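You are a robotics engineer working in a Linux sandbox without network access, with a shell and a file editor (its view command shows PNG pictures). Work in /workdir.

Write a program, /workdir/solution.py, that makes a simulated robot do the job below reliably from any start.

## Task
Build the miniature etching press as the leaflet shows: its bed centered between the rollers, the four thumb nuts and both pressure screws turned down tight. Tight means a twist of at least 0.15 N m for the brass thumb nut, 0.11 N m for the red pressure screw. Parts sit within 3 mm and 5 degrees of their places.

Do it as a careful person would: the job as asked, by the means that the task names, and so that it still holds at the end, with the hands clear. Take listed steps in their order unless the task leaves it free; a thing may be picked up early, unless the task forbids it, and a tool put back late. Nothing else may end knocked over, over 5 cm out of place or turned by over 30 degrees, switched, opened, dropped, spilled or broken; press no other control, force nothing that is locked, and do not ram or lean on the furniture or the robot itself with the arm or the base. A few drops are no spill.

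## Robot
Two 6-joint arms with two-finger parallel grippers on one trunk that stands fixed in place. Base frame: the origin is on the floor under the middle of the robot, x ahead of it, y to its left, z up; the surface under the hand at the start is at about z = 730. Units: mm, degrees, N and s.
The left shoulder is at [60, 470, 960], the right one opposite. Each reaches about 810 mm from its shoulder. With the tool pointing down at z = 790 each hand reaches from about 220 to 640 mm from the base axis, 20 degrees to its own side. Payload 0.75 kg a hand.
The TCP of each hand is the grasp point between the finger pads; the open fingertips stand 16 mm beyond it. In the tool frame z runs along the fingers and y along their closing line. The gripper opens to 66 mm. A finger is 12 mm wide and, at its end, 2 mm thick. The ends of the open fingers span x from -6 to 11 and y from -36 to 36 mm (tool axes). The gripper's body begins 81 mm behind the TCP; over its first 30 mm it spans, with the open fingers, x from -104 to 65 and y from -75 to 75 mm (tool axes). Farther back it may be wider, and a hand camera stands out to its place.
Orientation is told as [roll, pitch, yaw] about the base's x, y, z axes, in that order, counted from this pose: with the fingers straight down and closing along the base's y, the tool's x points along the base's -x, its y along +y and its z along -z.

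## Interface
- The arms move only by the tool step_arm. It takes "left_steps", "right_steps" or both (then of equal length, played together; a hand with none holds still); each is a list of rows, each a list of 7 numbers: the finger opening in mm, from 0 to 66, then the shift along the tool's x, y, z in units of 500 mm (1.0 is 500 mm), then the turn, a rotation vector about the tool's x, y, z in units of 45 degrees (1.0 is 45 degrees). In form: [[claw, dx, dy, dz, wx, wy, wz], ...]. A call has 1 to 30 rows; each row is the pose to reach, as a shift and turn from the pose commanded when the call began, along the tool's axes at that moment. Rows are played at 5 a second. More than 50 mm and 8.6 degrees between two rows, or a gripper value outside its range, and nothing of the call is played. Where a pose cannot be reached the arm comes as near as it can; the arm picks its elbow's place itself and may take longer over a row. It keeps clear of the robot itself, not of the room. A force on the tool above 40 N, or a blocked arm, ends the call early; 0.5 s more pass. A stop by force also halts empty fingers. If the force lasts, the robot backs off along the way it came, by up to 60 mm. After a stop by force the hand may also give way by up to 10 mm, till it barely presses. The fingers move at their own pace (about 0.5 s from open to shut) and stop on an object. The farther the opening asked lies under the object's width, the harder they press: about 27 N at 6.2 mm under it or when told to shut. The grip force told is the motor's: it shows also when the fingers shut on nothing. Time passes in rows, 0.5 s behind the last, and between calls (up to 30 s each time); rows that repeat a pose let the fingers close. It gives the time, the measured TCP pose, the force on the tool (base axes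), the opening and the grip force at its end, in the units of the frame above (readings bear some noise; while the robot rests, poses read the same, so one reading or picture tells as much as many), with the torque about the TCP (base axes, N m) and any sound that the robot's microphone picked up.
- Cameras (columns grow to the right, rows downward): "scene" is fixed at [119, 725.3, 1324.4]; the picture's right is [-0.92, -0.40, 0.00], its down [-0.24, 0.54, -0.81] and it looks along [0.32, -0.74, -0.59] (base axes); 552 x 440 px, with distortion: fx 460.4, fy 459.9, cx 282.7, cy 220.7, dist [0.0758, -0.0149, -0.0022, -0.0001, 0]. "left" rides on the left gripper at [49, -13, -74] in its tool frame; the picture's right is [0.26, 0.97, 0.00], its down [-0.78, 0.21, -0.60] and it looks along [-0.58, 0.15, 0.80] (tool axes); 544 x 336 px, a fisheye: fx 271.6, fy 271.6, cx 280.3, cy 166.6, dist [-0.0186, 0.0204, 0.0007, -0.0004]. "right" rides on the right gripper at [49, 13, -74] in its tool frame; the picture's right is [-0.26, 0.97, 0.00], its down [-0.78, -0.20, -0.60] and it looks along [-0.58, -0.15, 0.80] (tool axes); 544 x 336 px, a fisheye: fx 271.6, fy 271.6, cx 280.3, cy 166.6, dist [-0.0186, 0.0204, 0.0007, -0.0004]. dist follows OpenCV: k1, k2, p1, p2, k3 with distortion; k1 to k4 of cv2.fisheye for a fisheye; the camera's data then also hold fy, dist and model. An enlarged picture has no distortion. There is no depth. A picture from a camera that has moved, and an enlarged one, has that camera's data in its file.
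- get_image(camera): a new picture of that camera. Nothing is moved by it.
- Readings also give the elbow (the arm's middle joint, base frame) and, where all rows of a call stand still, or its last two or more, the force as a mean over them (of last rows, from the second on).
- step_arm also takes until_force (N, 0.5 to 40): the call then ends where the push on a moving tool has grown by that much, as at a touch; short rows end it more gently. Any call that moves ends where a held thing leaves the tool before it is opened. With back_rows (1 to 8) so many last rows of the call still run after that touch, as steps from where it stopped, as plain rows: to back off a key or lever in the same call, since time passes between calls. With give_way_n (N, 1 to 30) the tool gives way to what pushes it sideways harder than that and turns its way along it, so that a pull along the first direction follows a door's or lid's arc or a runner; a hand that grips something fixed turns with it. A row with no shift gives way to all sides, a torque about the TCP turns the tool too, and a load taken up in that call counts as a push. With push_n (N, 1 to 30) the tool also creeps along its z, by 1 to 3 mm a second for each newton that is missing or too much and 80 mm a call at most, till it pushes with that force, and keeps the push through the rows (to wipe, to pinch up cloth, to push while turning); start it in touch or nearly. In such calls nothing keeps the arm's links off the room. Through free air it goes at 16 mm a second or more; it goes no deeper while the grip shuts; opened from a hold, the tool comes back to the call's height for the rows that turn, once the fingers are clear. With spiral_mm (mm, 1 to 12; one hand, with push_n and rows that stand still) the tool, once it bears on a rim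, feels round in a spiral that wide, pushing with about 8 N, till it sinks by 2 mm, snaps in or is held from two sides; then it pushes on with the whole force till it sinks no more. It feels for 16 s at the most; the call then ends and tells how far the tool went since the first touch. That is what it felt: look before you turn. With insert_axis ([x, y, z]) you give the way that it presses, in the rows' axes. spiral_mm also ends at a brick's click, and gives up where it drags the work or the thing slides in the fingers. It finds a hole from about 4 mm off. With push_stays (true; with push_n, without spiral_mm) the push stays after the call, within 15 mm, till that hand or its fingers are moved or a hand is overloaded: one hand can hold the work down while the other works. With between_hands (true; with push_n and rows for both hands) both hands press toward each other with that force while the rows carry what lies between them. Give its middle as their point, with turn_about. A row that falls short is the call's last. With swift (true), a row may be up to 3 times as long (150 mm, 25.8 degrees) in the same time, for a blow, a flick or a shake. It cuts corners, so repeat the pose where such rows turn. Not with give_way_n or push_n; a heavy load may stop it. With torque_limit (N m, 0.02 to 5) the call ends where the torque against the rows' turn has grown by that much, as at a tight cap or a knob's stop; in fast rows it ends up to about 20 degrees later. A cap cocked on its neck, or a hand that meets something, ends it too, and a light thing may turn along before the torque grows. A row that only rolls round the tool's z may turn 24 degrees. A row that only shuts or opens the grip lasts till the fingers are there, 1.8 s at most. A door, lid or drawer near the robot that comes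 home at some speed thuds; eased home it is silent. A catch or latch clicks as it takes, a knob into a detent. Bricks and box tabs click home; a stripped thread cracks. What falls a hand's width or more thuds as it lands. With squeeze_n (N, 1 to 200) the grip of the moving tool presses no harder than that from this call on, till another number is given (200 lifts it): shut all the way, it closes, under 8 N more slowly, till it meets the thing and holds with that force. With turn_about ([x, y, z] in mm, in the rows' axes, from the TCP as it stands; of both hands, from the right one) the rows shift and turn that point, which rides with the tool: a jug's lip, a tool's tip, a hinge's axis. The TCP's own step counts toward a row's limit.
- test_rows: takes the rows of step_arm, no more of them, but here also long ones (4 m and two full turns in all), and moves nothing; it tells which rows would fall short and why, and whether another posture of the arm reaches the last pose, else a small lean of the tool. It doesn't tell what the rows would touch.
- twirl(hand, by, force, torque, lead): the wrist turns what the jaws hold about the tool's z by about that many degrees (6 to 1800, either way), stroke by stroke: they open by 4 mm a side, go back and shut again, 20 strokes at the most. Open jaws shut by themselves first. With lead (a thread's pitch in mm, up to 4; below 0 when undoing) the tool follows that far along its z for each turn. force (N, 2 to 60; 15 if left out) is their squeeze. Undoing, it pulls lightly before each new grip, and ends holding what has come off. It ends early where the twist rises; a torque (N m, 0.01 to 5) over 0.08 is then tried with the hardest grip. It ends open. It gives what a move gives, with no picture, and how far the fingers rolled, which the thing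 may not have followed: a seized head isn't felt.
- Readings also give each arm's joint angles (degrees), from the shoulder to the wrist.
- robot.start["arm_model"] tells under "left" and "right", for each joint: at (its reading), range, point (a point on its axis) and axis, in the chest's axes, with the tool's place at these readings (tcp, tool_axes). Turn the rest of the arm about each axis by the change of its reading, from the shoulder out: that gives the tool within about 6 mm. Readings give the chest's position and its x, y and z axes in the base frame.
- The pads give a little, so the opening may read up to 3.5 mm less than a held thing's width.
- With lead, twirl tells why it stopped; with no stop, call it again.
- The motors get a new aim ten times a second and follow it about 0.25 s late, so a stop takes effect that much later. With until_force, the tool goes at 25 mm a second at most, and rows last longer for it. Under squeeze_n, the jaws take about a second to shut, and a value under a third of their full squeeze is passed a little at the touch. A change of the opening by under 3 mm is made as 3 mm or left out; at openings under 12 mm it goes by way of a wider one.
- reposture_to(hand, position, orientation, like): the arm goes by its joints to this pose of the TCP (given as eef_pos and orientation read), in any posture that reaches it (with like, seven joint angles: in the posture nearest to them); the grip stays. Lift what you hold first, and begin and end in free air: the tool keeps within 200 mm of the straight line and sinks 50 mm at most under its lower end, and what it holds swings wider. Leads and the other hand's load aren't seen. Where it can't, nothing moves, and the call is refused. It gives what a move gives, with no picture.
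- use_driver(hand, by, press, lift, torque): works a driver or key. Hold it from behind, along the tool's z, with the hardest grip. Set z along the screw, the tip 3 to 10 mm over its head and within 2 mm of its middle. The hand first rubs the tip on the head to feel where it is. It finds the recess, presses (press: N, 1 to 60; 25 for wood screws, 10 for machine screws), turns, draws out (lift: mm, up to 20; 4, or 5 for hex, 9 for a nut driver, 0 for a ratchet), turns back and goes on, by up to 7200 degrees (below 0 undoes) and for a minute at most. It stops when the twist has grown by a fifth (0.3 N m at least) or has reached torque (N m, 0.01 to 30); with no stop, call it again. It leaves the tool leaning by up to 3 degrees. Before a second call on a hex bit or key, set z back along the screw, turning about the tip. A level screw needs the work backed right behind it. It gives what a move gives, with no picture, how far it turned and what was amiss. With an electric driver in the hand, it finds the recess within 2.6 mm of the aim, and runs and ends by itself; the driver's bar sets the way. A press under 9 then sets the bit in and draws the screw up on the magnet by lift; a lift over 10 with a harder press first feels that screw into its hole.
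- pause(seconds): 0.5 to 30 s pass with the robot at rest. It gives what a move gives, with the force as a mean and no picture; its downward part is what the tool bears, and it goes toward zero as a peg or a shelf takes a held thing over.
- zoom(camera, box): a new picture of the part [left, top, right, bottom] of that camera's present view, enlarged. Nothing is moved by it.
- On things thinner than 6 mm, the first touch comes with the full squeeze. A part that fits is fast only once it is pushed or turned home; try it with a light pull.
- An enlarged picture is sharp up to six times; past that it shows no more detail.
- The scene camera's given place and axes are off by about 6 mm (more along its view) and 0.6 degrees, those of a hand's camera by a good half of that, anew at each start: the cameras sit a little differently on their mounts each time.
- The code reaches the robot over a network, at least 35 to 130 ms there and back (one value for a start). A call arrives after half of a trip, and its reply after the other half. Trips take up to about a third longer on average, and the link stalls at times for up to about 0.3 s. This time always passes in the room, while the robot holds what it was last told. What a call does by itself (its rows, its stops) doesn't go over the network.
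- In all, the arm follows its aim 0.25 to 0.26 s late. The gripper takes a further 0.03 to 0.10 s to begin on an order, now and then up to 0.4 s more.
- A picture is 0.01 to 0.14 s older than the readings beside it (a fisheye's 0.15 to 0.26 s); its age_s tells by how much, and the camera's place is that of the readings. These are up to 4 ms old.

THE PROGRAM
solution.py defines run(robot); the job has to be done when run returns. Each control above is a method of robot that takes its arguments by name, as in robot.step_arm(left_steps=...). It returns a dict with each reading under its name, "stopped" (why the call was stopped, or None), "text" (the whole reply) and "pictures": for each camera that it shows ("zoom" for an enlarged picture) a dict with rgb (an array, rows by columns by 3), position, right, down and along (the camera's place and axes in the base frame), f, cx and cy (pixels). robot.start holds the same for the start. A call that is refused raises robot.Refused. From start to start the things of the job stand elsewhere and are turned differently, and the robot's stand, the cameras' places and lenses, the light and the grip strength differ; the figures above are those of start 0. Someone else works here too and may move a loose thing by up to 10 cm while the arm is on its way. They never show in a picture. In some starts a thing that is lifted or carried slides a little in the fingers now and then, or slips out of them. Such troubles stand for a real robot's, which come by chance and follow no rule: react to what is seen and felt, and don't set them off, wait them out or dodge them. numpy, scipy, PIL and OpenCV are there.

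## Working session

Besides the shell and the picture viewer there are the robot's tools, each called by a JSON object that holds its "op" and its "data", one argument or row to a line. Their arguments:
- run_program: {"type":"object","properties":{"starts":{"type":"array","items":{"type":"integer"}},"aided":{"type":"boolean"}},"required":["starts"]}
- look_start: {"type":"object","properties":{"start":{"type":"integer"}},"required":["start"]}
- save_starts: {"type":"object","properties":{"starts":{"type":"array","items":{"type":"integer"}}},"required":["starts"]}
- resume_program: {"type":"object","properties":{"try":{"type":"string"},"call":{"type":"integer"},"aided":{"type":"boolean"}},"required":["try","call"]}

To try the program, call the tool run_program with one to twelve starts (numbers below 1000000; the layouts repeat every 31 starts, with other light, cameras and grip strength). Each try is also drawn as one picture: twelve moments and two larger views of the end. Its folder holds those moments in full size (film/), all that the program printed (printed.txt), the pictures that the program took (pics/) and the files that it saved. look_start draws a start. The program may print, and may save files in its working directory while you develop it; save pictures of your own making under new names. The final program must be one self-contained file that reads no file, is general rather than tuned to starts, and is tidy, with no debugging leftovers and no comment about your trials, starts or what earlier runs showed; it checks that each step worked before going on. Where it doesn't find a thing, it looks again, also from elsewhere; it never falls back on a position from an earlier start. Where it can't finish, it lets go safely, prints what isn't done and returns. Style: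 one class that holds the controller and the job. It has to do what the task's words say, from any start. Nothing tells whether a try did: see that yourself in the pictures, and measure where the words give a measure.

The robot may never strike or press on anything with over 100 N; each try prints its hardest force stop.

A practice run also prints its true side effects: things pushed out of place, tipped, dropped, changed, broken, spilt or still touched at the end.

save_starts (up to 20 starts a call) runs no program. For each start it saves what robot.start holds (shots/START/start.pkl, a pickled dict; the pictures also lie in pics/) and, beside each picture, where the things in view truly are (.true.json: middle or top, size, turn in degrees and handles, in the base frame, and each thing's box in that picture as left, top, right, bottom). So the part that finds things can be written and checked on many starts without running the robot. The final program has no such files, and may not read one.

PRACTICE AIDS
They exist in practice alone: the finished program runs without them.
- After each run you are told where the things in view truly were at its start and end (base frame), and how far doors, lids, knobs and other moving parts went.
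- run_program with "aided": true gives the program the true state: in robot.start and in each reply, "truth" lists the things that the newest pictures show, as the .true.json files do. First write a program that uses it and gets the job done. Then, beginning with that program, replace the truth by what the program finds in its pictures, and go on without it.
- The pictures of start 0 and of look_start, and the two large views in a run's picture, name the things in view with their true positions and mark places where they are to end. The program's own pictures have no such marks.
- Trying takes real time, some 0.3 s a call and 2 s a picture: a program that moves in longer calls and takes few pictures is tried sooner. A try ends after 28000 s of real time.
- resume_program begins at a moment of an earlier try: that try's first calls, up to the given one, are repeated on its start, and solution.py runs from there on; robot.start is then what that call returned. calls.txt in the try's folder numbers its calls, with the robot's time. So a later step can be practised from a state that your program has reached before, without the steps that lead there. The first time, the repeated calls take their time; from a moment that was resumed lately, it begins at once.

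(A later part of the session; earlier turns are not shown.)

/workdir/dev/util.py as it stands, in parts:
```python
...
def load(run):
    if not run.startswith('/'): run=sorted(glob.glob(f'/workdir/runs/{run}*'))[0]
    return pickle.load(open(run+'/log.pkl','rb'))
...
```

{"op": "run_program", "data": {
  "starts": [124,128,132,145],
  "aided": true
}}

```text
start 124: the program ran to its end; ended at 1333 s after 1067 calls; force stops 0; side effects: none; picture: runs/051_start124/film.png
truly, at the start (base frame, mm): handwheel roller middle [567.0, -181.0, 755.0], turned -78.0 degrees; miniature press bed middle [524.0, 153.0, 734.0], turned -96.0 degrees; plain steel roller middle [631.0, -158.0, 755.0], turned -78.0 degrees; brass lower bearing middle [387.0, -49.0, 739.0], turned -52.0 degrees; black upper bearing middle [461.0, 235.0, 741.0], turned 49.0 degrees; press bridge middle [509.0, 374.0, 736.0], turned 41.0 degrees; brass lower bearing middle [623.0, 229.0, 739.0], turned 142.0 degrees; black upper bearing middle [547.0, 238.0, 741.0], turned -111.0 degrees; press bridge middle [366.0, 377.0, 736.0], turned -75.0 degrees; brass thumb nut middle [458.0, -86.0, 737.0], turned -87.0 degrees; brass thumb nut middle [347.0, -113.0, 737.0], turned -63.0 degrees; red pressure screw middle [482.0, -220.0, 758.0], turned -107.0 degrees; brass thumb nut middle [388.0, -219.0, 737.0], turned -67.0 degrees; brass thumb nut middle [333.0, -214.0, 737.0], turned -107.0 degrees; red pressure screw middle [468.0, -270.0, 758.0], turned -107.0 degrees; miniature press frame middle [515.0, 30.0, 782.0], turned -90.0 degrees
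truly, at the end (base frame, mm): handwheel roller middle [567.0, -181.0, 755.0], turned -78.0 degrees; miniature press bed middle [524.0, 153.0, 734.0], turned -96.0 degrees; plain steel roller middle [631.0, -158.0, 755.0], turned -78.0 degrees; brass lower bearing middle [408.0, -461.0, 739.0], turned 180.0 degrees; black upper bearing middle [375.0, 192.0, 741.0], turned -117.0 degrees; press bridge middle [475.0, 320.0, 736.0], turned 86.0 degrees; brass lower bearing middle [438.0, 479.0, 739.0], turned 0.0 degrees; black upper bearing middle [520.0, 476.0, 741.0], turned -121.0 degrees; press bridge middle [470.0, 396.0, 736.0], turned 129.0 degrees; brass thumb nut middle [407.0, -182.0, 737.0], turned -117.0 degrees; brass thumb nut middle [494.0, -460.0, 737.0], turned 17.0 degrees; red pressure screw middle [484.0, -221.0, 758.0], turned -24.0 degrees; brass thumb nut middle [449.0, -399.0, 737.0], turned 99.0 degrees; brass thumb nut middle [408.0, -350.0, 737.0], turned 61.0 degrees; red pressure screw middle [467.0, -271.0, 758.0], turned -178.0 degrees; screw block middle [475.0, -246.0, 741.0], turned -109.0 degrees
115 once more: the bridge is not where it was
449 once more: a pose was out of reach
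645 once more: lost
758 once more: lost

start 128: the program ran to its end; ended at 1207 s after 872 calls; force stops 0; side effects: none; picture: runs/051_start128/film.png
truly, at the start (base frame, mm): handwheel roller middle [406.0, -129.0, 755.0], turned -123.0 degrees; miniature press bed middle [385.0, 214.0, 734.0], turned -59.0 degrees; plain steel roller middle [469.0, -157.0, 755.0], turned -123.0 degrees; brass lower bearing middle [368.0, 325.0, 739.0], turned -176.0 degrees; black upper bearing middle [525.0, 357.0, 741.0], turned 113.0 degrees; press bridge middle [229.0, 309.0, 736.0], turned 101.0 degrees; brass lower bearing middle [563.0, 248.0, 739.0], turned 159.0 degrees; black upper bearing middle [268.0, 374.0, 741.0], turned 120.0 degrees; press bridge middle [562.0, 87.0, 736.0], turned -3.0 degrees; brass thumb nut middle [227.0, -67.0, 737.0], turned -114.0 degrees; brass thumb nut middle [312.0, -106.0, 737.0], turned 97.0 degrees; red pressure screw middle [458.0, -303.0, 758.0], turned -118.0 degrees; brass thumb nut middle [258.0, -143.0, 737.0], turned -107.0 degrees; brass thumb nut middle [209.0, -239.0, 737.0], turned -91.0 degrees; red pressure screw middle [433.0, -349.0, 758.0], turned -118.0 degrees; miniature press frame middle [415.0, 30.0, 782.0], turned -90.0 degrees
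truly, at the end (base frame, mm): handwheel roller middle [406.0, -129.0, 755.0], turned -123.0 degrees; miniature press bed middle [386.0, 212.0, 734.0], turned -60.0 degrees; plain steel roller middle [469.0, -157.0, 755.0], turned -123.0 degrees; brass lower bearing middle [379.0, 321.0, 739.0], turned -148.0 degrees; black upper bearing middle [376.0, 483.0, 741.0], turned -177.0 degrees; press bridge middle [524.0, 420.0, 736.0], turned 99.0 degrees; brass lower bearing middle [420.0, 382.0, 739.0], turned -149.0 degrees; black upper bearing middle [318.0, 283.0, 741.0], turned -59.0 degrees; press bridge middle [401.0, 543.0, 736.0], turned 98.0 degrees; brass thumb nut middle [319.0, -217.0, 737.0], turned -117.0 degrees; red pressure screw middle [463.0, -303.0, 758.0], turned 110.0 degrees; brass thumb nut middle [420.0, -432.0, 737.0], turned -173.0 degrees; brass thumb nut middle [502.0, -460.0, 737.0], turned 41.0 degrees; red pressure screw middle [435.0, -347.0, 758.0], turned -53.0 degrees; screw block middle [448.0, -325.0, 741.0], turned -122.0 degrees; roller rest middle [441.0, -137.0, 743.0], turned -123.0 degrees
155 once more: a pose was out of reach
251 once more: the thumb nut is not where it was
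365 once more: a pose was out of reach

start 132: the program crashed; ended at 1208 s after 902 calls; force stops 0; side effects: none; picture: runs/051_start132/film.png
truly, at the start (base frame, mm): handwheel roller middle [524.0, -133.0, 755.0], turned -88.0 degrees; miniature press bed middle [466.0, 239.0, 734.0], turned -93.0 degrees; plain steel roller middle [591.0, -120.0, 755.0], turned -88.0 degrees; brass lower bearing middle [617.0, 170.0, 739.0], turned 59.0 degrees; black upper bearing middle [533.0, -29.0, 741.0], turned -113.0 degrees; press bridge middle [318.0, 46.0, 736.0], turned 176.0 degrees; brass lower bearing middle [324.0, 129.0, 739.0], turned -28.0 degrees; black upper bearing middle [324.0, 269.0, 741.0], turned -85.0 degrees; press bridge middle [426.0, 364.0, 736.0], turned -91.0 degrees; brass thumb nut middle [436.0, -44.0, 737.0], turned -107.0 degrees; brass thumb nut middle [301.0, -67.0, 737.0], turned -100.0 degrees; red pressure screw middle [467.0, -263.0, 758.0], turned -60.0 degrees; brass thumb nut middle [448.0, -142.0, 737.0], turned -78.0 degrees; brass thumb nut middle [392.0, -210.0, 737.0], turned -102.0 degrees; red pressure screw middle [493.0, -308.0, 758.0], turned -60.0 degrees; miniature press frame middle [465.0, 80.0, 782.0], turned -90.0 degrees
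truly, at the end (base frame, mm): handwheel roller middle [524.0, -133.0, 755.0], turned -88.0 degrees; miniature press bed middle [466.0, 239.0, 734.0], turned -93.0 degrees; plain steel roller middle [591.0, -120.0, 755.0], turned -88.0 degrees; brass lower bearing middle [391.0, 472.0, 739.0], turned 1.0 degrees; black upper bearing middle [380.0, -335.0, 741.0], turned 122.0 degrees; press bridge middle [526.0, 533.0, 736.0], turned -4.0 degrees; brass lower bearing middle [450.0, 413.0, 739.0], turned 32.0 degrees; black upper bearing middle [322.0, 337.0, 741.0], turned 168.0 degrees; press bridge middle [493.0, 456.0, 736.0], turned -144.0 degrees; brass thumb nut middle [531.0, -468.0, 737.0], turned -124.0 degrees; brass thumb nut middle [451.0, -405.0, 737.0], turned 113.0 degrees; red pressure screw middle [469.0, -260.0, 758.0], turned -7.0 degrees; brass thumb nut middle [448.0, -142.0, 737.0], turned -78.0 degrees; brass thumb nut middle [322.0, -174.0, 737.0], turned -143.0 degrees; red pressure screw middle [497.0, -304.0, 758.0], turned 150.0 degrees; screw block middle [483.0, -282.0, 741.0], turned -58.0 degrees
202 once more: the thumb nut is not where it was
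348 once more: the lower bearing is not where it was
372 once more: a pose was out of reach
826 once more: a pose was out of reach
899 once more: a pose was out of reach
gave up bridge a pose was out of reach
Traceback (most recent call last):
  File "solution.py", line 2066, in run
    s.persist(lambda: tumble(t),tries=2); s.persist(lambda: stand(kind),tries=3)
                                          ~~~~~~~~~^^^^^^^^^^^^^^^^^^^^^^^^^^^^^
  File "solution.py", line 1989, in persist
    r = super().persist(watched, *a, **k); s.mark(step.__name__ + ' ' + (a[0].kind.name if a and hasattr(a[0], 'kind') else '')); return r
  File "solution.py", line 1861, in persist
    raise RuntimeError(trouble)
RuntimeError: a pose was out of reach

During handling of the above exception, another exception occurred:

Traceback (most recent call last):
  File "solution.py", line 2069, in run
    for arm in s.arms: s.recover(arm)
                       ~~~~~~~~~^^^^^
  File "solution.py", line 1843, in recover
    self.rise(arm, CLEAR - self.lowest(arm, self.tool(arm)))
    ~~~~~~~~~^^^^^^^^^^^^^^^^^^^^^^^^^^^^^^^^^^^^^^^^^^^^^^^
  File "solution.py", line 1995, in rise
    p = s.tool(arm); super().rise(arm, h, *a); out = unit([*wrist(arm.side, p)[:2], 0]); d = (s.tool(arm) - p)[:3, 3]
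                     ~~~~~~~~~~~~^^^^^^^^^^^^
  File "solution.py", line 808, in rise
    self.play(arm, [blend(arm.command, commands[0], .5), *commands])
    ~~~~~~~~~^^^^^^^^^^^^^^^^^^^^^^^^^^^^^^^^^^^^^^^^^^^^^^^^^^^^^^^
  File "solution.py", line 721, in play
    self.follow(arm, chunk[-1], self.call('step_arm', **{arm.name + '_steps': rows}, **options))
    ~~~~~~~~~~~^^^^^^^^^^^^^^^^^^^^^^^^^^^^^^^^^^^^^^^^^^^^^^^^^^^^^^^^^^^^^^^^^^^^^^^^^^^^^^^^^
  File "solution.py", line 714, in follow
    raise RuntimeError(reply['stopped'] or 'a pose was out of reach')
RuntimeError: a pose was out of reach

start 145: the program ran to its end; ended at 1382 s after 1044 calls; force stops 0; side effects: none; picture: runs/051_start145/film.png
truly, at the start (base frame, mm): handwheel roller middle [445.0, -156.0, 755.0], turned -90.0 degrees; miniature press bed middle [427.0, 219.0, 734.0], turned -105.0 degrees; plain steel roller middle [513.0, -147.0, 755.0], turned -90.0 degrees; brass lower bearing middle [415.0, -55.0, 739.0], turned -78.0 degrees; black upper bearing middle [531.0, 437.0, 741.0], turned -170.0 degrees; press bridge middle [273.0, 245.0, 736.0], turned -40.0 degrees; brass lower bearing middle [563.0, 346.0, 739.0], turned -170.0 degrees; black upper bearing middle [472.0, 441.0, 741.0], turned -6.0 degrees; press bridge middle [430.0, 351.0, 736.0], turned -166.0 degrees; brass thumb nut middle [255.0, -25.0, 737.0], turned 99.0 degrees; brass thumb nut middle [249.0, -90.0, 737.0], turned -60.0 degrees; red pressure screw middle [389.0, -205.0, 739.0], turned -48.0 degrees; brass thumb nut middle [308.0, -144.0, 737.0], turned -56.0 degrees; brass thumb nut middle [243.0, -141.0, 737.0], turned -42.0 degrees; red pressure screw middle [488.0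, -320.0, 758.0], turned -80.0 degrees; miniature press frame middle [415.0, 80.0, 782.0], turned -90.0 degrees
truly, at the end (base frame, mm): handwheel roller middle [445.0, -156.0, 755.0], turned -90.0 degrees; miniature press bed middle [427.0, 219.0, 734.0], turned -105.0 degrees; plain steel roller middle [513.0, -147.0, 755.0], turned -90.0 degrees; brass lower bearing middle [406.0, -420.0, 739.0], turned -90.0 degrees; black upper bearing middle [585.0, 291.0, 741.0], turned -94.0 degrees; press bridge middle [531.0, 521.0, 736.0], turned -115.0 degrees; brass lower bearing middle [387.0, 402.0, 739.0], turned 59.0 degrees; black upper bearing middle [453.0, 491.0, 740.0], turned 167.0 degrees; press bridge middle [463.0, 391.0, 736.0], turned 138.0 degrees; brass thumb nut middle [255.0, -25.0, 737.0], turned 99.0 degrees; brass thumb nut middle [511.0, -421.0, 740.0], turned -117.0 degrees; red pressure screw middle [482.0, -268.0, 758.0], turned -99.0 degrees; brass thumb nut middle [305.0, -217.0, 737.0], turned 135.0 degrees; brass thumb nut middle [441.0, -353.0, 740.0], turned -89.0 degrees; red pressure screw middle [489.0, -320.0, 758.0], turned 125.0 degrees; miniature press frame middle [415.0, 80.0, 782.0], turned -90.0 degrees
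108 once more: a pose was out of reach
196 once more: a pose was out of reach
244 once more: the thumb nut is not where it was
280 once more: the thumb nut is not where it was
290 once more: the thumb nut is not where it was
307 once more: the thumb nut is not where it was
gave up thumb nut the thumb nut is not where it was
317 once more: the thumb nut is not where it was
327 once more: the thumb nut is not where it was
345 once more: the thumb nut is not where it was
gave up thumb nut the thumb nut is not where it was
365 once more: a pose was out of reach
433 once more: the thumb nut is not where it was
443 once more: the thumb nut is not where it was
460 once more: the thumb nut is not where it was
gave up thumb nut the thumb nut is not where it was
581 STOP step_arm stopped in row 4 (right hand): the held thing left the tool; the commanded pose is now the measured one
581 once more: stopped in row 4 (right hand): the held thing left the tool; the commanded pose is now the measured one
658 once more: a pose was out of reach
715 STOP step_arm stopped in row 5 (left hand): the held thing left the tool; the commanded pose is now the measured one
715 once more: stopped in row 5 (left hand): the held thing left the tool; the commanded pose is now the measured one
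748 once more: the upper bearing is not where it was
758 once more: the upper bearing is not where it was
771 once more: the upper bearing is not where it was
gave up upper bearing the upper bearing is not where it was
1034 STOP step_arm stopped in row 4 (left hand): the held thing left the tool; the commanded pose is now the measured one
1034 once more: stopped in row 4 (left hand): the held thing left the tool; the commanded pose is now the measured one
```

```bash
cd /workdir
for s in 124 128 132 145; do echo == $s; grep '####\|!!!!\|STOP' runs/051_start$s/notes.txt | sed 's/\.0//g' | cut -c1-250; done
```

```text
== 124
104 #### TUMBLED bridge
109 #### STATE bridge [([369, 379, 735], 0), ([439, 303, 735], 0)] TRUE [((366, 377, 736), 0), ((432, 303, 736), 0)]
115 !!!! FAILED RuntimeError('the bridge is not where it was') t 117.3 ['<lambda>', 'tumble', 'take', 'take', 'grip', 'close_in']
122 #### STATE bridge [([439, 303, 735], 0), ([464, 410, 735], 0)] TRUE [((432, 303, 736), 0), ((460, 409, 736), 0)]
142 #### TUMBLED thumb nut
147 #### STATE thumb nut [([346, -213, 737], 0), ([358, -112, 737], 0), ([468, -84, 737], 0), ([444, -331, 740], 90)] TRUE [((333, -214, 737), 0), ((347, -113, 737), 0), ((437, -338, 740), 90), ((458, -86, 737), 0)]
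172 #### STATE thumb nut [([346, -213, 737], 0), ([358, -112, 737], 0), ([468, -84, 737], 0), ([462, -398, 737], 0)] TRUE [((333, -214, 737), 0), ((347, -113, 737), 0), ((449, -399, 737), 180), ((458, -86, 737), 0)]
194 #### TUMBLED thumb nut
199 #### STATE thumb nut [([358, -112, 737], 0), ([468, -84, 737], 0), ([462, -398, 737], 0), ([419, -350, 737], 0)] TRUE [((347, -113, 737), 0), ((408, -350, 737), 0), ((449, -399, 737), 180), ((458, -86, 737), 0)]
214 #### TUMBLED thumb nut
219 #### STATE thumb nut [([468, -84, 737], 0), ([462, -398, 737], 0), ([419, -350, 737], 0), ([564, -494, 740], 90)] TRUE [((408, -350, 737), 0), ((449, -399, 737), 180), ((458, -86, 737), 0), ((554, -498, 740), 90)]
246 #### STATE thumb nut [([468, -84, 737], 0), ([462, -398, 737], 0), ([419, -350, 737], 0), ([492, -459, 739], 47)] TRUE [((408, -350, 737), 0), ((449, -399, 737), 180), ((458, -86, 737), 0), ((485, -461, 739), 50)]
272 #### STATE thumb nut [([468, -84, 737], 0), ([462, -398, 737], 0), ([419, -350, 737], 0), ([504, -458, 737], 0)] TRUE [((408, -350, 737), 0), ((449, -399, 737), 180), ((458, -86, 737), 0), ((494, -460, 737), 0)]
298 #### TUMBLED thumb nut
303 #### STATE thumb nut [([462, -398, 737], 0), ([419, -350, 737], 0), ([504, -458, 737], 0), ([425, -461, 739], 47)] TRUE [((408, -350, 737), 0), ((415, -468, 739), 50), ((494, -460, 737), 0)]
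327 #### STATE thumb nut [([462, -398, 737], 0), ([419, -350, 737], 0), ([504, -458, 737], 0), ([417, -182, 737], 0)] TRUE [((407, -182, 737), 0), ((408, -350, 737), 0), ((449, -399, 737), 180), ((494, -460, 737), 0)]
348 #### TUMBLED lower bearing
353 #### STATE lower bearing [([630, 235, 739], 0), ([461, -433, 740], 90)] TRUE [((451, -440, 740), 90), ((623, 229, 739), 0)]
378 #### STATE lower bearing [([630, 235, 739], 0), ([421, -459, 739], 0)] TRUE [((408, -461, 739), 0), ((623, 229, 739), 0)]
401 #### TUMBLED lower bearing
406 #### STATE lower bearing [([421, -459, 739], 0), ([330, 470, 740], 90)] TRUE [((328, 470, 740), 90), ((408, -461, 739), 0)]
431 #### STATE lower bearing [([421, -459, 739], 0), ([496, 319, 740], 90)] TRUE [((408, -461, 739), 0), ((489, 317, 740), 90)]
449 !!!! FAILED RuntimeError('a pose was out of reach') t 598.1 ['<lambda>', 'stand', 'relay', 'put_aside', 'put_aside', 'travel', 'swing', 'reposture', 'glide', 'play', 'follow']
462 #### STATE lower bearing [([421, -459, 739], 0), ([442, 481, 739], 0)] TRUE [((408, -461, 739), 0), ((438, 479, 739), 0)]
484 #### TUMBLED upper bearing
489 #### STATE upper bearing [([553, 242, 741], 0), ([571, 358, 740], 90)] TRUE [((547, 238, 741), 0), ((568, 354, 740), 90)]
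516 #### STATE upper bearing [([553, 242, 741], 0), ([380, 201, 741], 0)] TRUE [((374, 202, 741), 0), ((547, 238, 741), 0)]
534 #### TUMBLED upper bearing
645 #### LOST [((374, 202, 741), 0), ((457, 308, 740), 90)]
645 !!!! FAILED RuntimeError('lost') t 828.4 ['<lambda>', 'stand']
758 #### LOST [((374, 202, 741), 0), ((457, 308, 740), 90)]
758 !!!! FAILED RuntimeError('lost') t 934.8 ['<lambda>', 'stand']
814 #### STATE upper bearing [([379, 202, 741], 0), ([462, 313, 740], 90)] TRUE [((374, 202, 741), 0), ((457, 308, 740), 90)]
838 #### STATE upper bearing [([379, 202, 741], 0), ([521, 481, 741], 0)] TRUE [((374, 202, 741), 0), ((520, 476, 741), 0)]
859 #### TUMBLED pressure screw
864 #### STATE pressure screw [([492, -217, 758], 0), ([610, -326, 738], 73)] TRUE [((482, -221, 758), 0), ((594, -333, 739), 73)]
893 #### STATE pressure screw [([492, -217, 758], 0), ([482, -267, 758], 0)] TRUE [((467, -272, 758), 0), ((482, -222, 758), 0)]
916 #### TUMBLED pressure screw
921 #### STATE pressure screw [([482, -267, 758], 0), ([461, -316, 738], 73)] TRUE [((447, -320, 739), 73), ((467, -271, 758), 0)]
951 #### STATE pressure screw [([482, -267, 758], 0), ([496, -219, 758], 0)] TRUE [((467, -271, 758), 0), ((484, -221, 758), 0)]
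970 #### TUMBLED bridge
979 #### STATE bridge [([464, 410, 735], 0), ([399, 244, 738], 180)] TRUE []
1013 #### STATE bridge [([464, 410, 735], 0), ([462, 283, 738], 90)] TRUE [((457, 282, 738), 90), ((460, 409, 736), 0)]
1044 #### STATE bridge [([464, 410, 735], 0), ([479, 321, 735], 0)] TRUE [((460, 409, 736), 0), ((475, 320, 736), 0)]
1061 #### TUMBLED bridge
1066 #### STATE bridge [([479, 321, 735], 0), ([475, 396, 735], 0)] TRUE [((470, 396, 736), 0), ((475, 320, 736), 0)]
== 128
103 #### TUMBLED bridge
108 #### STATE bridge [([563, 85, 735], 0), ([530, 416, 735], 0)] TRUE [((530, 417, 736), 0), ((562, 87, 736), 0)]
126 #### TUMBLED bridge
131 #### STATE bridge [([530, 416, 735], 0), ([322, 477, 738], 180)] TRUE [((316, 474, 736), 180), ((530, 417, 736), 0)]
155 !!!! FAILED RuntimeError('a pose was out of reach') t 190.8 ['<lambda>', 'stand', 'look_for', 'travel', 'swing', 'glide', 'play', 'follow']
168 #### STATE bridge [([530, 416, 735], 0), ([462, 442, 738], 90)] TRUE [((460, 443, 738), 90), ((530, 417, 736), 0)]
197 #### STATE bridge [([530, 416, 735], 0), ([458, 482, 735], 0)] TRUE [((457, 483, 736), 0), ((530, 417, 736), 0)]
216 #### TUMBLED thumb nut
221 #### STATE thumb nut [([259, -143, 737], 0), ([228, -66, 737], 0), ([316, -108, 737], 0), ([267, -218, 740], 90)] TRUE [((227, -67, 737), 0), ((258, -143, 737), 0), ((269, -217, 740), 90), ((312, -106, 737), 0)]
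244 #### STATE thumb nut [([259, -143, 737], 0), ([228, -66, 737], 0), ([316, -108, 737], 0), ([515, -459, 739], 47)] TRUE [((227, -67, 737), 0), ((258, -143, 737), 0), ((312, -106, 737), 0), ((502, -460, 737), 180)]
251 !!!! FAILED RuntimeError('the thumb nut is not where it was') t 324.7 ['<lambda>', 'stand', 'relay', 'take', 'take', 'grip', 'close_in']
259 #### STATE thumb nut [([259, -143, 737], 0), ([228, -66, 737], 0), ([316, -108, 737], 0), ([512, -460, 737], 0)] TRUE [((227, -67, 737), 0), ((258, -143, 737), 0), ((312, -106, 737), 0), ((502, -460, 737), 180)]
274 #### TUMBLED thumb nut
279 #### STATE thumb nut [([228, -66, 737], 0), ([316, -108, 737], 0), ([512, -460, 737], 0), ([427, -432, 737], 0)] TRUE [((227, -67, 737), 0), ((312, -106, 737), 0), ((420, -432, 737), 0), ((502, -460, 737), 180)]
296 #### TUMBLED thumb nut
301 #### STATE thumb nut [([316, -108, 737], 0), ([512, -460, 737], 0), ([427, -432, 737], 0), ([370, -229, 740], 90)] TRUE [((312, -106, 737), 0), ((369, -228, 740), 90), ((420, -432, 737), 0), ((502, -460, 737), 180)]
324 #### STATE thumb nut [([316, -108, 737], 0), ([512, -460, 737], 0), ([427, -432, 737], 0), ([511, -383, 739], 47)] TRUE [((312, -106, 737), 0), ((420, -432, 737), 0), ((502, -460, 737), 180), ((516, -383, 739), 50)]
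349 #### STATE thumb nut [([316, -108, 737], 0), ([512, -460, 737], 0), ([427, -432, 737], 0), ([318, -219, 737], 0)] TRUE [((312, -106, 737), 0), ((319, -217, 737), 0), ((420, -432, 737), 0), ((502, -460, 737), 180)]
365 !!!! FAILED RuntimeError('a pose was out of reach') t 487.1 ['<lambda>', 'tumble', 'travel', 'swing', 'glide', 'play', 'follow']
399 #### TUMBLED thumb nut
404 #### STATE thumb nut [([512, -460, 737], 0), ([427, -432, 737], 0), ([318, -219, 737], 0), ([377, -284, 740], 90)] TRUE [((319, -217, 737), 0), ((380, -281, 740), 90), ((420, -432, 737), 0), ((502, -460, 737), 180)]
435 #### STATE thumb nut [([512, -460, 737], 0), ([427, -432, 737], 0), ([318, -219, 737], 0), ([527, -379, 737], 0)] TRUE []
455 #### TUMBLED lower bearing
460 #### STATE lower bearing [([370, 325, 739], 0), ([393, 461, 740], 90)] TRUE []
486 #### STATE lower bearing [([370, 325, 739], 0), ([421, 382, 739], 0)] TRUE []
505 #### TUMBLED lower bearing
510 #### STATE lower bearing [([421, 382, 739], 0), ([374, 300, 740], 90)] TRUE []
535 #### STATE lower bearing [([421, 382, 739], 0), ([381, 322, 739], 0)] TRUE []
553 #### TUMBLED upper bearing
613 #### STATE upper bearing [([527, 358, 741], 0), ([372, 260, 740], 90)] TRUE []
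638 #### STATE upper bearing [([527, 358, 741], 0), ([320, 283, 741], 0)] TRUE []
656 #### TUMBLED upper bearing
661 #### STATE upper bearing [([320, 283, 741], 0), ([574, 332, 740], 90)] TRUE []
687 #### STATE upper bearing [([320, 283, 741], 0), ([380, 481, 741], 0)] TRUE []
705 #### TUMBLED pressure screw
710 #### STATE pressure screw [([462, -305, 758], 0), ([325, -246, 738], 73)] TRUE []
737 #### STATE pressure screw [([462, -305, 758], 0), ([437, -348, 758], 0)] TRUE []
756 #### TUMBLED pressure screw
761 #### STATE pressure screw [([437, -348, 758], 0), ([463, -384, 738], 73)] TRUE []
817 #### STATE pressure screw [([437, -348, 758], 0), ([467, -304, 758], 0)] TRUE []
840 #### TUMBLED bridge
845 #### STATE bridge [([458, 482, 735], 0), ([528, 419, 735], 0)] TRUE []
865 #### TUMBLED bridge
870 #### STATE bridge [([528, 419, 735], 0), ([405, 541, 735], 0)] TRUE []
== 132
109 #### TUMBLED bridge
114 #### STATE bridge [([436, 358, 735], 0), ([527, 441, 735], 0)] TRUE [((426, 364, 736), 0), ((516, 456, 736), 0)]
133 #### TUMBLED bridge
138 #### STATE bridge [([527, 441, 735], 0), ([503, 381, 738], 90)] TRUE [((491, 393, 738), 90), ((516, 456, 736), 0)]
166 #### STATE bridge [([527, 441, 735], 0), ([482, 319, 735], 0)] TRUE [((471, 331, 736), 0), ((516, 456, 736), 0)]
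190 #### TUMBLED thumb nut
196 #### STATE thumb nut [([448, -148, 739], 47), ([439, -57, 737], 0), ([388, -219, 737], 0), ([443, -412, 737], 0)] TRUE [((392, -210, 737), 0), ((436, -44, 737), 0), ((448, -142, 737), 0), ((451, -405, 737), 0)]
202 !!!! FAILED RuntimeError('the thumb nut is not where it was') t 232.9 ['<lambda>', 'stand', 'relay', 'take', 'take', 'grip', 'close_in']
209 #### STATE thumb nut [([439, -57, 737], 0), ([388, -219, 737], 0), ([443, -412, 737], 0), ([448, -157, 737], 0)] TRUE [((392, -210, 737), 0), ((436, -44, 737), 0), ((448, -142, 737), 0), ((451, -405, 737), 0)]
209 #### STATE thumb nut [([439, -57, 737], 0), ([388, -219, 737], 0), ([443, -412, 737], 0), ([448, -157, 737], 0)] TRUE [((392, -210, 737), 0), ((436, -44, 737), 0), ((448, -142, 737), 0), ((451, -405, 737), 0)]
228 #### TUMBLED thumb nut
233 #### STATE thumb nut [([388, -219, 737], 0), ([443, -412, 737], 0), ([448, -157, 737], 0), ([489, -455, 740], 90)] TRUE [((392, -210, 737), 0), ((448, -142, 737), 0), ((451, -405, 737), 0), ((500, -449, 740), 90)]
264 #### STATE thumb nut [([388, -219, 737], 0), ([443, -412, 737], 0), ([448, -157, 737], 0), ([525, -478, 737], 0)] TRUE [((392, -210, 737), 0), ((448, -142, 737), 0), ((451, -405, 737), 0), ((531, -468, 737), 180)]
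283 #### TUMBLED thumb nut
288 #### STATE thumb nut [([443, -412, 737], 0), ([448, -157, 737], 0), ([525, -478, 737], 0), ([261, -234, 740], 90)] TRUE [((262, -229, 740), 90), ((448, -142, 737), 0), ((451, -405, 737), 0), ((531, -468, 737), 180)]
315 #### STATE thumb nut [([443, -412, 737], 0), ([448, -157, 737], 0), ([525, -478, 737], 0), ([321, -180, 737], 0)] TRUE [((322, -174, 737), 0), ((448, -142, 737), 0), ((451, -405, 737), 0), ((531, -468, 737), 180)]
336 #### TUMBLED lower bearing
341 #### STATE lower bearing [([623, 161, 739], 0), ([445, 462, 739], 180)] TRUE []
348 !!!! FAILED RuntimeError('the lower bearing is not where it was') t 436.2 ['<lambda>', 'stand', 'relay', 'take', 'take', 'grip', 'close_in']
356 #### STATE lower bearing [([623, 161, 739], 0), ([492, 516, 739], 180)] TRUE [((477, 527, 739), 180), ((617, 170, 739), 0)]
372 !!!! FAILED RuntimeError('a pose was out of reach') t 475 ['<lambda>', 'stand', 'relay', 'put_aside', 'put_aside', 'travel', 'swing', 'reposture', 'glide', 'play', 'follow']
389 #### STATE lower bearing [([623, 161, 739], 0), ([479, 401, 744], 90)] TRUE [((468, 413, 744), 90), ((617, 170, 739), 0)]
417 #### STATE lower bearing [([623, 161, 739], 0), ([459, 402, 739], 0)] TRUE [((450, 413, 739), 0), ((617, 170, 739), 0)]
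438 #### TUMBLED lower bearing
443 #### STATE lower bearing [([459, 402, 739], 0), ([325, 378, 740], 90)] TRUE [((319, 388, 740), 90), ((450, 413, 739), 0)]
469 #### STATE lower bearing [([459, 402, 739], 0), ([402, 462, 739], 0)] TRUE [((391, 472, 739), 0), ((450, 413, 739), 0)]
487 #### TUMBLED upper bearing
492 #### STATE upper bearing [([534, -36, 741], 0), ([328, 327, 741], 0)] TRUE [((322, 337, 741), 180), ((533, -29, 741), 0)]
513 #### TUMBLED upper bearing
521 #### STATE upper bearing [([328, 327, 741], 0), ([375, -208, 741], 180)] TRUE [((322, 337, 741), 180), ((379, -202, 741), 180)]
548 #### STATE upper bearing [([328, 327, 741], 0), ([517, -397, 744], 90)] TRUE [((322, 337, 741), 180), ((521, -392, 744), 90)]
574 #### STATE upper bearing [([328, 327, 741], 0), ([524, -412, 744], 90)] TRUE [((322, 337, 741), 180), ((521, -407, 744), 90)]
604 #### STATE upper bearing [([328, 327, 741], 0), ([383, -338, 741], 0)] TRUE [((322, 337, 741), 180), ((380, -335, 741), 0)]
622 #### TUMBLED pressure screw
627 #### STATE pressure screw [([463, -274, 758], 0), ([495, -452, 738], 73)] TRUE [((469, -262, 758), 0), ((496, -445, 739), 73)]
657 #### STATE pressure screw [([463, -274, 758], 0), ([499, -312, 758], 0)] TRUE [((470, -261, 758), 0), ((498, -305, 758), 0)]
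676 #### TUMBLED pressure screw
684 #### STATE pressure screw [([499, -312, 758], 0), ([397, -361, 738], 73)] TRUE [((399, -358, 739), 73), ((498, -304, 758), 0)]
716 #### STATE pressure screw [([499, -312, 758], 0), ([468, -267, 758], 0)] TRUE [((469, -260, 758), 0), ((497, -304, 758), 0)]
738 #### TUMBLED bridge
743 #### STATE bridge [([482, 319, 735], 0), ([540, 519, 735], 0)] TRUE [((471, 331, 736), 0), ((526, 533, 736), 0)]
761 #### TUMBLED bridge
766 #### STATE bridge [([540, 519, 735], 0), ([415, 315, 738], 180)] TRUE []
799 #### STATE bridge [([540, 519, 735], 0), ([483, 335, 738], 90)] TRUE [((476, 347, 738), 90), ((526, 533, 736), 0)]
826 !!!! FAILED RuntimeError('a pose was out of reach') t 1111.2 ['<lambda>', 'stand', 'look_for', 'travel', 'swing', 'glide', 'play', 'follow']
842 #### STATE bridge [([540, 519, 735], 0), ([506, 449, 738], 180)] TRUE [((497, 459, 736), 180), ((526, 533, 736), 0)]
874 #### STATE bridge [([540, 519, 735], 0), ([484, 336, 738], 90)] TRUE [((475, 345, 738), 90), ((526, 533, 736), 0)]
899 !!!! FAILED RuntimeError('a pose was out of reach') t 1205.8 ['<lambda>', 'stand', 'look_for', 'travel', 'swing', 'glide', 'play', 'follow']
899 #### GAVE UP bridge a pose was out of reach
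== 145
108 !!!! FAILED RuntimeError('a pose was out of reach') t 113.2 ['<lambda>', 'tumble', 'travel', 'swing', 'glide', 'play', 'follow']
143 #### TUMBLED bridge
148 #### STATE bridge [([421, 352, 735], 0), ([383, 513, 735], 0)] TRUE [((387, 513, 736), 0), ((430, 351, 736), 0)]
165 #### TUMBLED bridge
170 #### STATE bridge [([383, 513, 735], 0), ([490, 352, 738], 90)] TRUE [((387, 513, 736), 0), ((496, 353, 738), 90)]
196 !!!! FAILED RuntimeError('a pose was out of reach') t 231 ['<lambda>', 'stand', 'look_for', 'travel', 'swing', 'glide', 'play', 'follow']
209 #### STATE bridge [([383, 513, 735], 0), ([438, 346, 735], 0)] TRUE [((387, 513, 736), 0), ((446, 346, 736), 0)]
232 #### TUMBLED thumb nut
241 #### STATE thumb nut [([236, -139, 737], 0), ([247, -26, 739], 47), ([302, -145, 737], 0), ([504, -420, 737], 0)] TRUE [((243, -141, 737), 0), ((255, -25, 737), 0), ((308, -144, 737), 0), ((511, -423, 740), 90)]
244 !!!! FAILED RuntimeError('the thumb nut is not where it was') t 291.6 ['<lambda>', 'stand', 'relay', 'take', 'take', 'grip', 'close_in']
251 #### STATE thumb nut [([236, -139, 737], 0), ([302, -145, 737], 0), ([504, -420, 737], 0), ([248, -26, 737], 0)] TRUE [((243, -141, 737), 0), ((255, -25, 737), 0), ((308, -144, 737), 0), ((511, -423, 740), 90)]
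272 #### TUMBLED thumb nut
277 #### STATE thumb nut [([302, -145, 737], 0), ([504, -420, 737], 0), ([248, -26, 737], 0), ([433, -349, 740], 90)] TRUE [((255, -25, 737), 0), ((308, -144, 737), 0), ((442, -353, 740), 90), ((511, -423, 740), 90)]
280 !!!! FAILED RuntimeError('the thumb nut is not where it was') t 340.6 ['<lambda>', 'stand', 'relay', 'take', 'take', 'grip', 'close_in']
287 #### STATE thumb nut [([302, -145, 737], 0), ([504, -420, 737], 0), ([248, -26, 737], 0), ([430, -349, 740], 90)] TRUE [((255, -25, 737), 0), ((308, -144, 737), 0), ((442, -353, 740), 90), ((511, -423, 740), 90)]
290 !!!! FAILED RuntimeError('the thumb nut is not where it was') t 353.1 ['<lambda>', 'stand', 'relay', 'take', 'take', 'grip', 'close_in']
304 #### STATE thumb nut [([302, -145, 737], 0), ([504, -420, 737], 0), ([248, -26, 737], 0), ([430, -349, 740], 90)] TRUE [((255, -25, 737), 0), ((308, -144, 737), 0), ((442, -353, 740), 90), ((511, -423, 740), 90)]
307 !!!! FAILED RuntimeError('the thumb nut is not where it was') t 375.4 ['<lambda>', 'stand', 'relay', 'take', 'take', 'grip', 'close_in']
307 #### GAVE UP thumb nut the thumb nut is not where it was
314 #### STATE thumb nut [([302, -145, 737], 0), ([504, -420, 737], 0), ([248, -26, 737], 0), ([429, -349, 740], 90)] TRUE [((255, -25, 737), 0), ((308, -144, 737), 0), ((442, -353, 740), 90), ((511, -423, 740), 90)]
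317 !!!! FAILED RuntimeError('the thumb nut is not where it was') t 389.8 ['<lambda>', 'stand', 'relay', 'take', 'take', 'grip', 'close_in']
324 #### STATE thumb nut [([302, -145, 737], 0), ([504, -420, 737], 0), ([248, -26, 737], 0), ([430, -349, 740], 90)] TRUE [((255, -25, 737), 0), ((308, -144, 737), 0), ((442, -353, 740), 90), ((511, -423, 740), 90)]
327 !!!! FAILED RuntimeError('the thumb nut is not where it was') t 404.3 ['<lambda>', 'stand', 'relay', 'take', 'take', 'grip', 'close_in']
342 #### STATE thumb nut [([302, -145, 737], 0), ([504, -420, 737], 0), ([248, -26, 737], 0), ([430, -349, 740], 90)] TRUE [((255, -25, 737), 0), ((308, -144, 737), 0), ((442, -353, 740), 90), ((511, -423, 740), 90)]
345 !!!! FAILED RuntimeError('the thumb nut is not where it was') t 426.8 ['<lambda>', 'stand', 'relay', 'take', 'take', 'grip', 'close_in']
345 #### GAVE UP thumb nut the thumb nut is not where it was
365 !!!! FAILED RuntimeError('a pose was out of reach') t 457.3 ['<lambda>', 'tumble', 'travel', 'swing', 'glide', 'play', 'follow']
397 #### TUMBLED thumb nut
403 #### STATE thumb nut [([504, -420, 737], 0), ([248, -26, 737], 0), ([427, -351, 740], 90), ([312, -247, 739], 47)] TRUE [((255, -25, 737), 0), ((323, -240, 739), 50), ((442, -353, 740), 90), ((511, -423, 740), 90)]
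429 #### STATE thumb nut [([504, -420, 737], 0), ([248, -26, 737], 0), ([427, -351, 740], 90), ([298, -219, 737], 0)] TRUE [((255, -25, 737), 0), ((305, -217, 737), 0), ((442, -353, 740), 90), ((511, -423, 740), 90)]
433 !!!! FAILED RuntimeError('the thumb nut is not where it was') t 548.4 ['<lambda>', 'stand', 'relay', 'take', 'take', 'grip', 'close_in']
440 #### STATE thumb nut [([504, -420, 737], 0), ([248, -26, 737], 0), ([298, -219, 737], 0), ([427, -352, 740], 90)] TRUE [((255, -25, 737), 0), ((305, -217, 737), 0), ((442, -353, 740), 90), ((511, -423, 740), 90)]
443 !!!! FAILED RuntimeError('the thumb nut is not where it was') t 562.8 ['<lambda>', 'stand', 'relay', 'take', 'take', 'grip', 'close_in']
457 #### STATE thumb nut [([504, -420, 737], 0), ([248, -26, 737], 0), ([298, -219, 737], 0), ([427, -352, 740], 90)] TRUE [((255, -25, 737), 0), ((305, -217, 737), 0), ((442, -353, 740), 90), ((511, -423, 740), 90)]
460 !!!! FAILED RuntimeError('the thumb nut is not where it was') t 584.7 ['<lambda>', 'stand', 'relay', 'take', 'take', 'grip', 'close_in']
460 #### GAVE UP thumb nut the thumb nut is not where it was
486 #### TUMBLED lower bearing
491 #### STATE lower bearing [([406, -52, 739], 0), ([491, 260, 739], 180)] TRUE []
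516 #### STATE lower bearing [([406, -52, 739], 0), ([481, 303, 744], 90)] TRUE [((415, -55, 739), 0), ((489, 304, 744), 90)]
542 #### STATE lower bearing [([406, -52, 739], 0), ([385, 401, 739], 0)] TRUE [((387, 402, 739), 0), ((415, -55, 739), 0)]
560 #### TUMBLED lower bearing
566 #### STATE lower bearing [([385, 401, 739], 0), ([322, -308, 744], 90)] TRUE [((331, -312, 744), 90), ((387, 402, 739), 0)]
581 STOP stopped in row 4 (right hand): the held thing left the tool; the commanded pose is now the measured one
581 !!!! FAILED RuntimeError('stopped in row 4 (right hand): the held thing left the tool; the commanded pose is now the measured one') t 757.6 ['<lambda>', 'stand', 'relay', 'put_aside', 'put_aside', 'travel', 'swing', 'glide', 'play', 'follow']
590 #### STATE lower bearing [([385, 401, 739], 0), ([288, -279, 739], 180)] TRUE [((298, -281, 739), 180), ((387, 402, 739), 0)]
614 #### STATE lower bearing [([385, 401, 739], 0), ([499, -477, 744], 90)] TRUE [((387, 402, 739), 0), ((503, -481, 744), 90)]
640 #### STATE lower bearing [([385, 401, 739], 0), ([404, -417, 739], 0)] TRUE [((387, 402, 739), 0), ((406, -420, 739), 0)]
658 !!!! FAILED RuntimeError('a pose was out of reach') t 868.7 ['<lambda>', 'tumble', 'travel', 'swing', 'glide', 'play', 'follow']
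694 #### TUMBLED upper bearing
699 #### STATE upper bearing [([463, 442, 741], 0), ([563, 350, 741], 180)] TRUE []
715 STOP stopped in row 5 (left hand): the held thing left the tool; the commanded pose is now the measured one
715 !!!! FAILED RuntimeError('stopped in row 5 (left hand): the held thing left the tool; the commanded pose is now the measured one') t 950.7 ['<lambda>', 'stand', 'relay', 'put_aside', 'put_aside', 'travel', 'swing', 'glide', 'play', 'follow']
721 #### STATE upper bearing [([463, 442, 741], 0), ([582, 290, 741], 0)] TRUE [((472, 441, 741), 0), ((585, 291, 741), 0)]
740 #### TUMBLED upper bearing
745 #### STATE upper bearing [([582, 290, 741], 0), ([451, 489, 740], 90)] TRUE [((453, 491, 740), 90), ((585, 291, 741), 0)]
748 !!!! FAILED RuntimeError('the upper bearing is not where it was') t 991.9 ['<lambda>', 'stand', 'relay', 'take', 'take', 'grip', 'close_in']
755 #### STATE upper bearing [([582, 290, 741], 0), ([453, 491, 740], 90)] TRUE [((453, 491, 740), 90), ((585, 291, 741), 0)]
758 !!!! FAILED RuntimeError('the upper bearing is not where it was') t 1005.4 ['<lambda>', 'stand', 'relay', 'take', 'take', 'grip', 'close_in']
768 #### STATE upper bearing [([582, 290, 741], 0), ([448, 490, 740], 90)] TRUE [((453, 491, 740), 90), ((585, 291, 741), 0)]
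771 !!!! FAILED RuntimeError('the upper bearing is not where it was') t 1022.7 ['<lambda>', 'stand', 'relay', 'take', 'take', 'grip', 'close_in']
771 #### GAVE UP upper bearing the upper bearing is not where it was
793 #### TUMBLED pressure screw
798 #### STATE pressure screw [([481, -319, 758], 0), ([570, -509, 738], 73)] TRUE [((488, -320, 758), 0), ((567, -514, 739), 73)]
829 #### STATE pressure screw [([481, -319, 758], 0), ([484, -263, 758], 0)] TRUE [((482, -268, 758), 0), ((489, -319, 758), 0)]
849 #### TUMBLED pressure screw
854 #### STATE pressure screw [([484, -263, 758], 0), ([476, -353, 738], 73)] TRUE [((475, -358, 739), 73), ((482, -268, 758), 0)]
880 #### STATE pressure screw [([484, -263, 758], 0), ([500, -478, 738], 73)] TRUE [((482, -268, 758), 0), ((500, -481, 739), 73)]
912 #### STATE pressure screw [([484, -263, 758], 0), ([489, -315, 758], 0)] TRUE [((482, -268, 758), 0), ((489, -320, 758), 0)]
936 #### TUMBLED bridge
941 #### STATE bridge [([438, 346, 735], 0), ([526, 521, 735], 0)] TRUE [((446, 346, 736), 0), ((531, 521, 736), 0)]
958 #### TUMBLED bridge
963 #### STATE bridge [([526, 521, 735], 0), ([469, 423, 738], 180)] TRUE []
992 #### STATE bridge [([526, 521, 735], 0), ([496, 371, 738], 180)] TRUE []
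1021 #### STATE bridge [([526, 521, 735], 0), ([475, 332, 738], 180)] TRUE [((477, 341, 736), 180), ((531, 521, 736), 0)]
1034 STOP stopped in row 4 (left hand): the held thing left the tool; the commanded pose is now the measured one
1034 !!!! FAILED RuntimeError('stopped in row 4 (left hand): the held thing left the tool; the commanded pose is now the measured one') t 1375.8 ['<lambda>', 'stand', 'relay', 'put_aside', 'put_aside', 'travel', 'swing', 'glide', 'play', 'follow']
1042 #### STATE bridge [([526, 521, 735], 0), ([461, 378, 735], 0)] TRUE [((463, 391, 736), 0), ((531, 521, 736), 0)]
```

```bash
cd /workdir; cat dev/state.py; cat dev/pp.py; cat dev/nt.sh; python3 - <<'E'
import pickle
for run,ns in (('051_start132',(372,826,899)),('051_start124',(449,)),('051_start128',(155,365)),('051_start145',(108,196,365,658))):
    L=pickle.load(open('runs/%s/log.pkl'%run,'rb'))
    for e in L:
        if e[0] in ns:
            t=e[3]['text'].split('\n')
            print(run,e[0],e[1],[l[:300] for l in t if 'short' in l], [l for l in t if 'joint angles' in l and ('left' in l)==('left_steps' in e[2])])
E
```

```text
import sys,glob; sys.path.insert(0,'/workdir/dev')
exec(open('/workdir/dev/lib.py').read()); exec(open('/workdir/dev/harness.py').read())
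def state(run,n):
    s=Dev.__new__(Dev); s.restore(glob.glob(f'/workdir/runs/{run}*')[0]+f'/state_{n}.pkl'); return s
# pp.py run:n,n,n run:n ... -> pics/a.png (overlay if there is one, 'r' suffix = raw)
import sys,os; sys.path.insert(0,'/workdir/dev')
from util import *
ims=[];lab=[]
for a in sys.argv[1:]:
    run,ns=a.split(':'); P=None
    for n in ns.split(','):
        f=f'/workdir/runs/{run}/v{int(n.rstrip("r")):04d}.jpg'
        if not n.endswith('r') and os.path.exists(f): im=cv2.imread(f)[:,:,::-1].copy()
        else:
            k=int(n.rstrip('r')); P=P or load(run); im=(255*(pics([e for e in P if k-8<=e[0]<=k])[k]['rgb']/255.)**.75).astype(np.uint8)
        cv2.putText(im,run[-3:]+':'+n,(4,im.shape[0]-8),0,.7,(0,255,255),2); ims.append(im)
mont(ims,cols=int(os.environ.get('C',3)),scale=float(os.environ.get('S',.7)))
#!/bin/sh
# notes of run $1 between calls $2 and $3 (brief unless $4)
awk -v a=$2 -v b=$3 '{n=($1+0>0)?$1+0:n} n>=a&&n<=b' runs/$1/notes.txt | if [ -z "$4" ]; then grep -v "absorb\|roll -"; else cat; fi | sed 's/np.float64//g; s/  */ /g' | cut -c1-${W:-190}
051_start132 372 step_arm ['left hand out of reach, approached as far as the arm can: row 4 (row 4: joint 5 at its end (1 is at the shoulder); short by 6.0 mm and 6.0 degrees)'] ['left_joint angles: [3.6, 50.4, 0.0, 46.9, 8.8, 125.4, 5.9]']
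051_start132 826 step_arm ['left hand out of reach, approached as far as the arm can: row 4 (row 4: joint 5 at its end (1 is at the shoulder); short by 19.0 mm and 0.0 degrees)'] ['left_joint angles: [-13.0, 60.6, 0.0, 35.3, 29.9, 125.3, -56.0]']
051_start132 899 step_arm ['left hand out of reach, approached as far as the arm can: row 5 (row 5: joint 5 at its end (1 is at the shoulder); short by 9.0 mm and 0.0 degrees)'] ['left_joint angles: [-13.0, 59.2, 0.0, 36.6, 30.0, 125.5, -56.6]']
051_start124 449 step_arm ['left hand out of reach, approached as far as the arm can: row 4 (row 4: joint 5 at its end (1 is at the shoulder); short by 3.0 mm and 3.0 degrees)'] ['left_joint angles: [2.2, 45.1, 0.0, 58.2, -6.9, 125.2, 4.8]']
051_start128 155 step_arm ['left hand out of reach, approached as far as the arm can: row 4 (row 4: joint 5 at its end (1 is at the shoulder); short by 19.0 mm and 0.0 degrees)'] ['left_joint angles: [2.2, 57.6, 0.0, 42.3, 2.2, 125.7, 94.3]']
051_start128 365 step_arm ['right hand out of reach, approached as far as the arm can: row 3 (row 3: joint 6 at its end (1 is at the shoulder); short by 12.0 mm and 0.0 degrees)'] ['right_joint angles: [36.1, 1.9, 0.0, 140.3, -76.4, 13.4, 173.7]']
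051_start145 108 step_arm ['left hand out of reach, approached as far as the arm can: row 1 (row 1: joint 6 at its end (1 is at the shoulder); short by 23.0 mm and 1.0 degrees)'] ['left_joint angles: [4.8, -14.3, 0.0, 144.5, -47.0, 12.1, 175.8]']
051_start145 196 step_arm ['left hand out of reach, approached as far as the arm can: row 5 (row 5: joint 5 at its end (1 is at the shoulder); short by 24.0 mm and 0.0 degrees)'] ['left_joint angles: [22.1, 59.2, 0.0, 39.5, -2.0, 124.3, -94.9]']
051_start145 365 step_arm ["right hand out of reach, approached as far as the arm can: row 5 (row 5: the arm would meet the robot's body; short by 11.0 mm and 0.0 degrees)"] ['right_joint angles: [57.2, 11.2, 0.0, 146.2, -130.2, 22.9, 26.0]']
051_start145 658 step_arm ['left hand out of reach, approached as far as the arm can: row 1 (row 1: joint 6 at its end (1 is at the shoulder); short by 12.0 mm and 0.0 degrees)'] ['left_joint angles: [3.4, 14.2, 0.0, 113.2, 63.3, 42.3, -175.7]']
```

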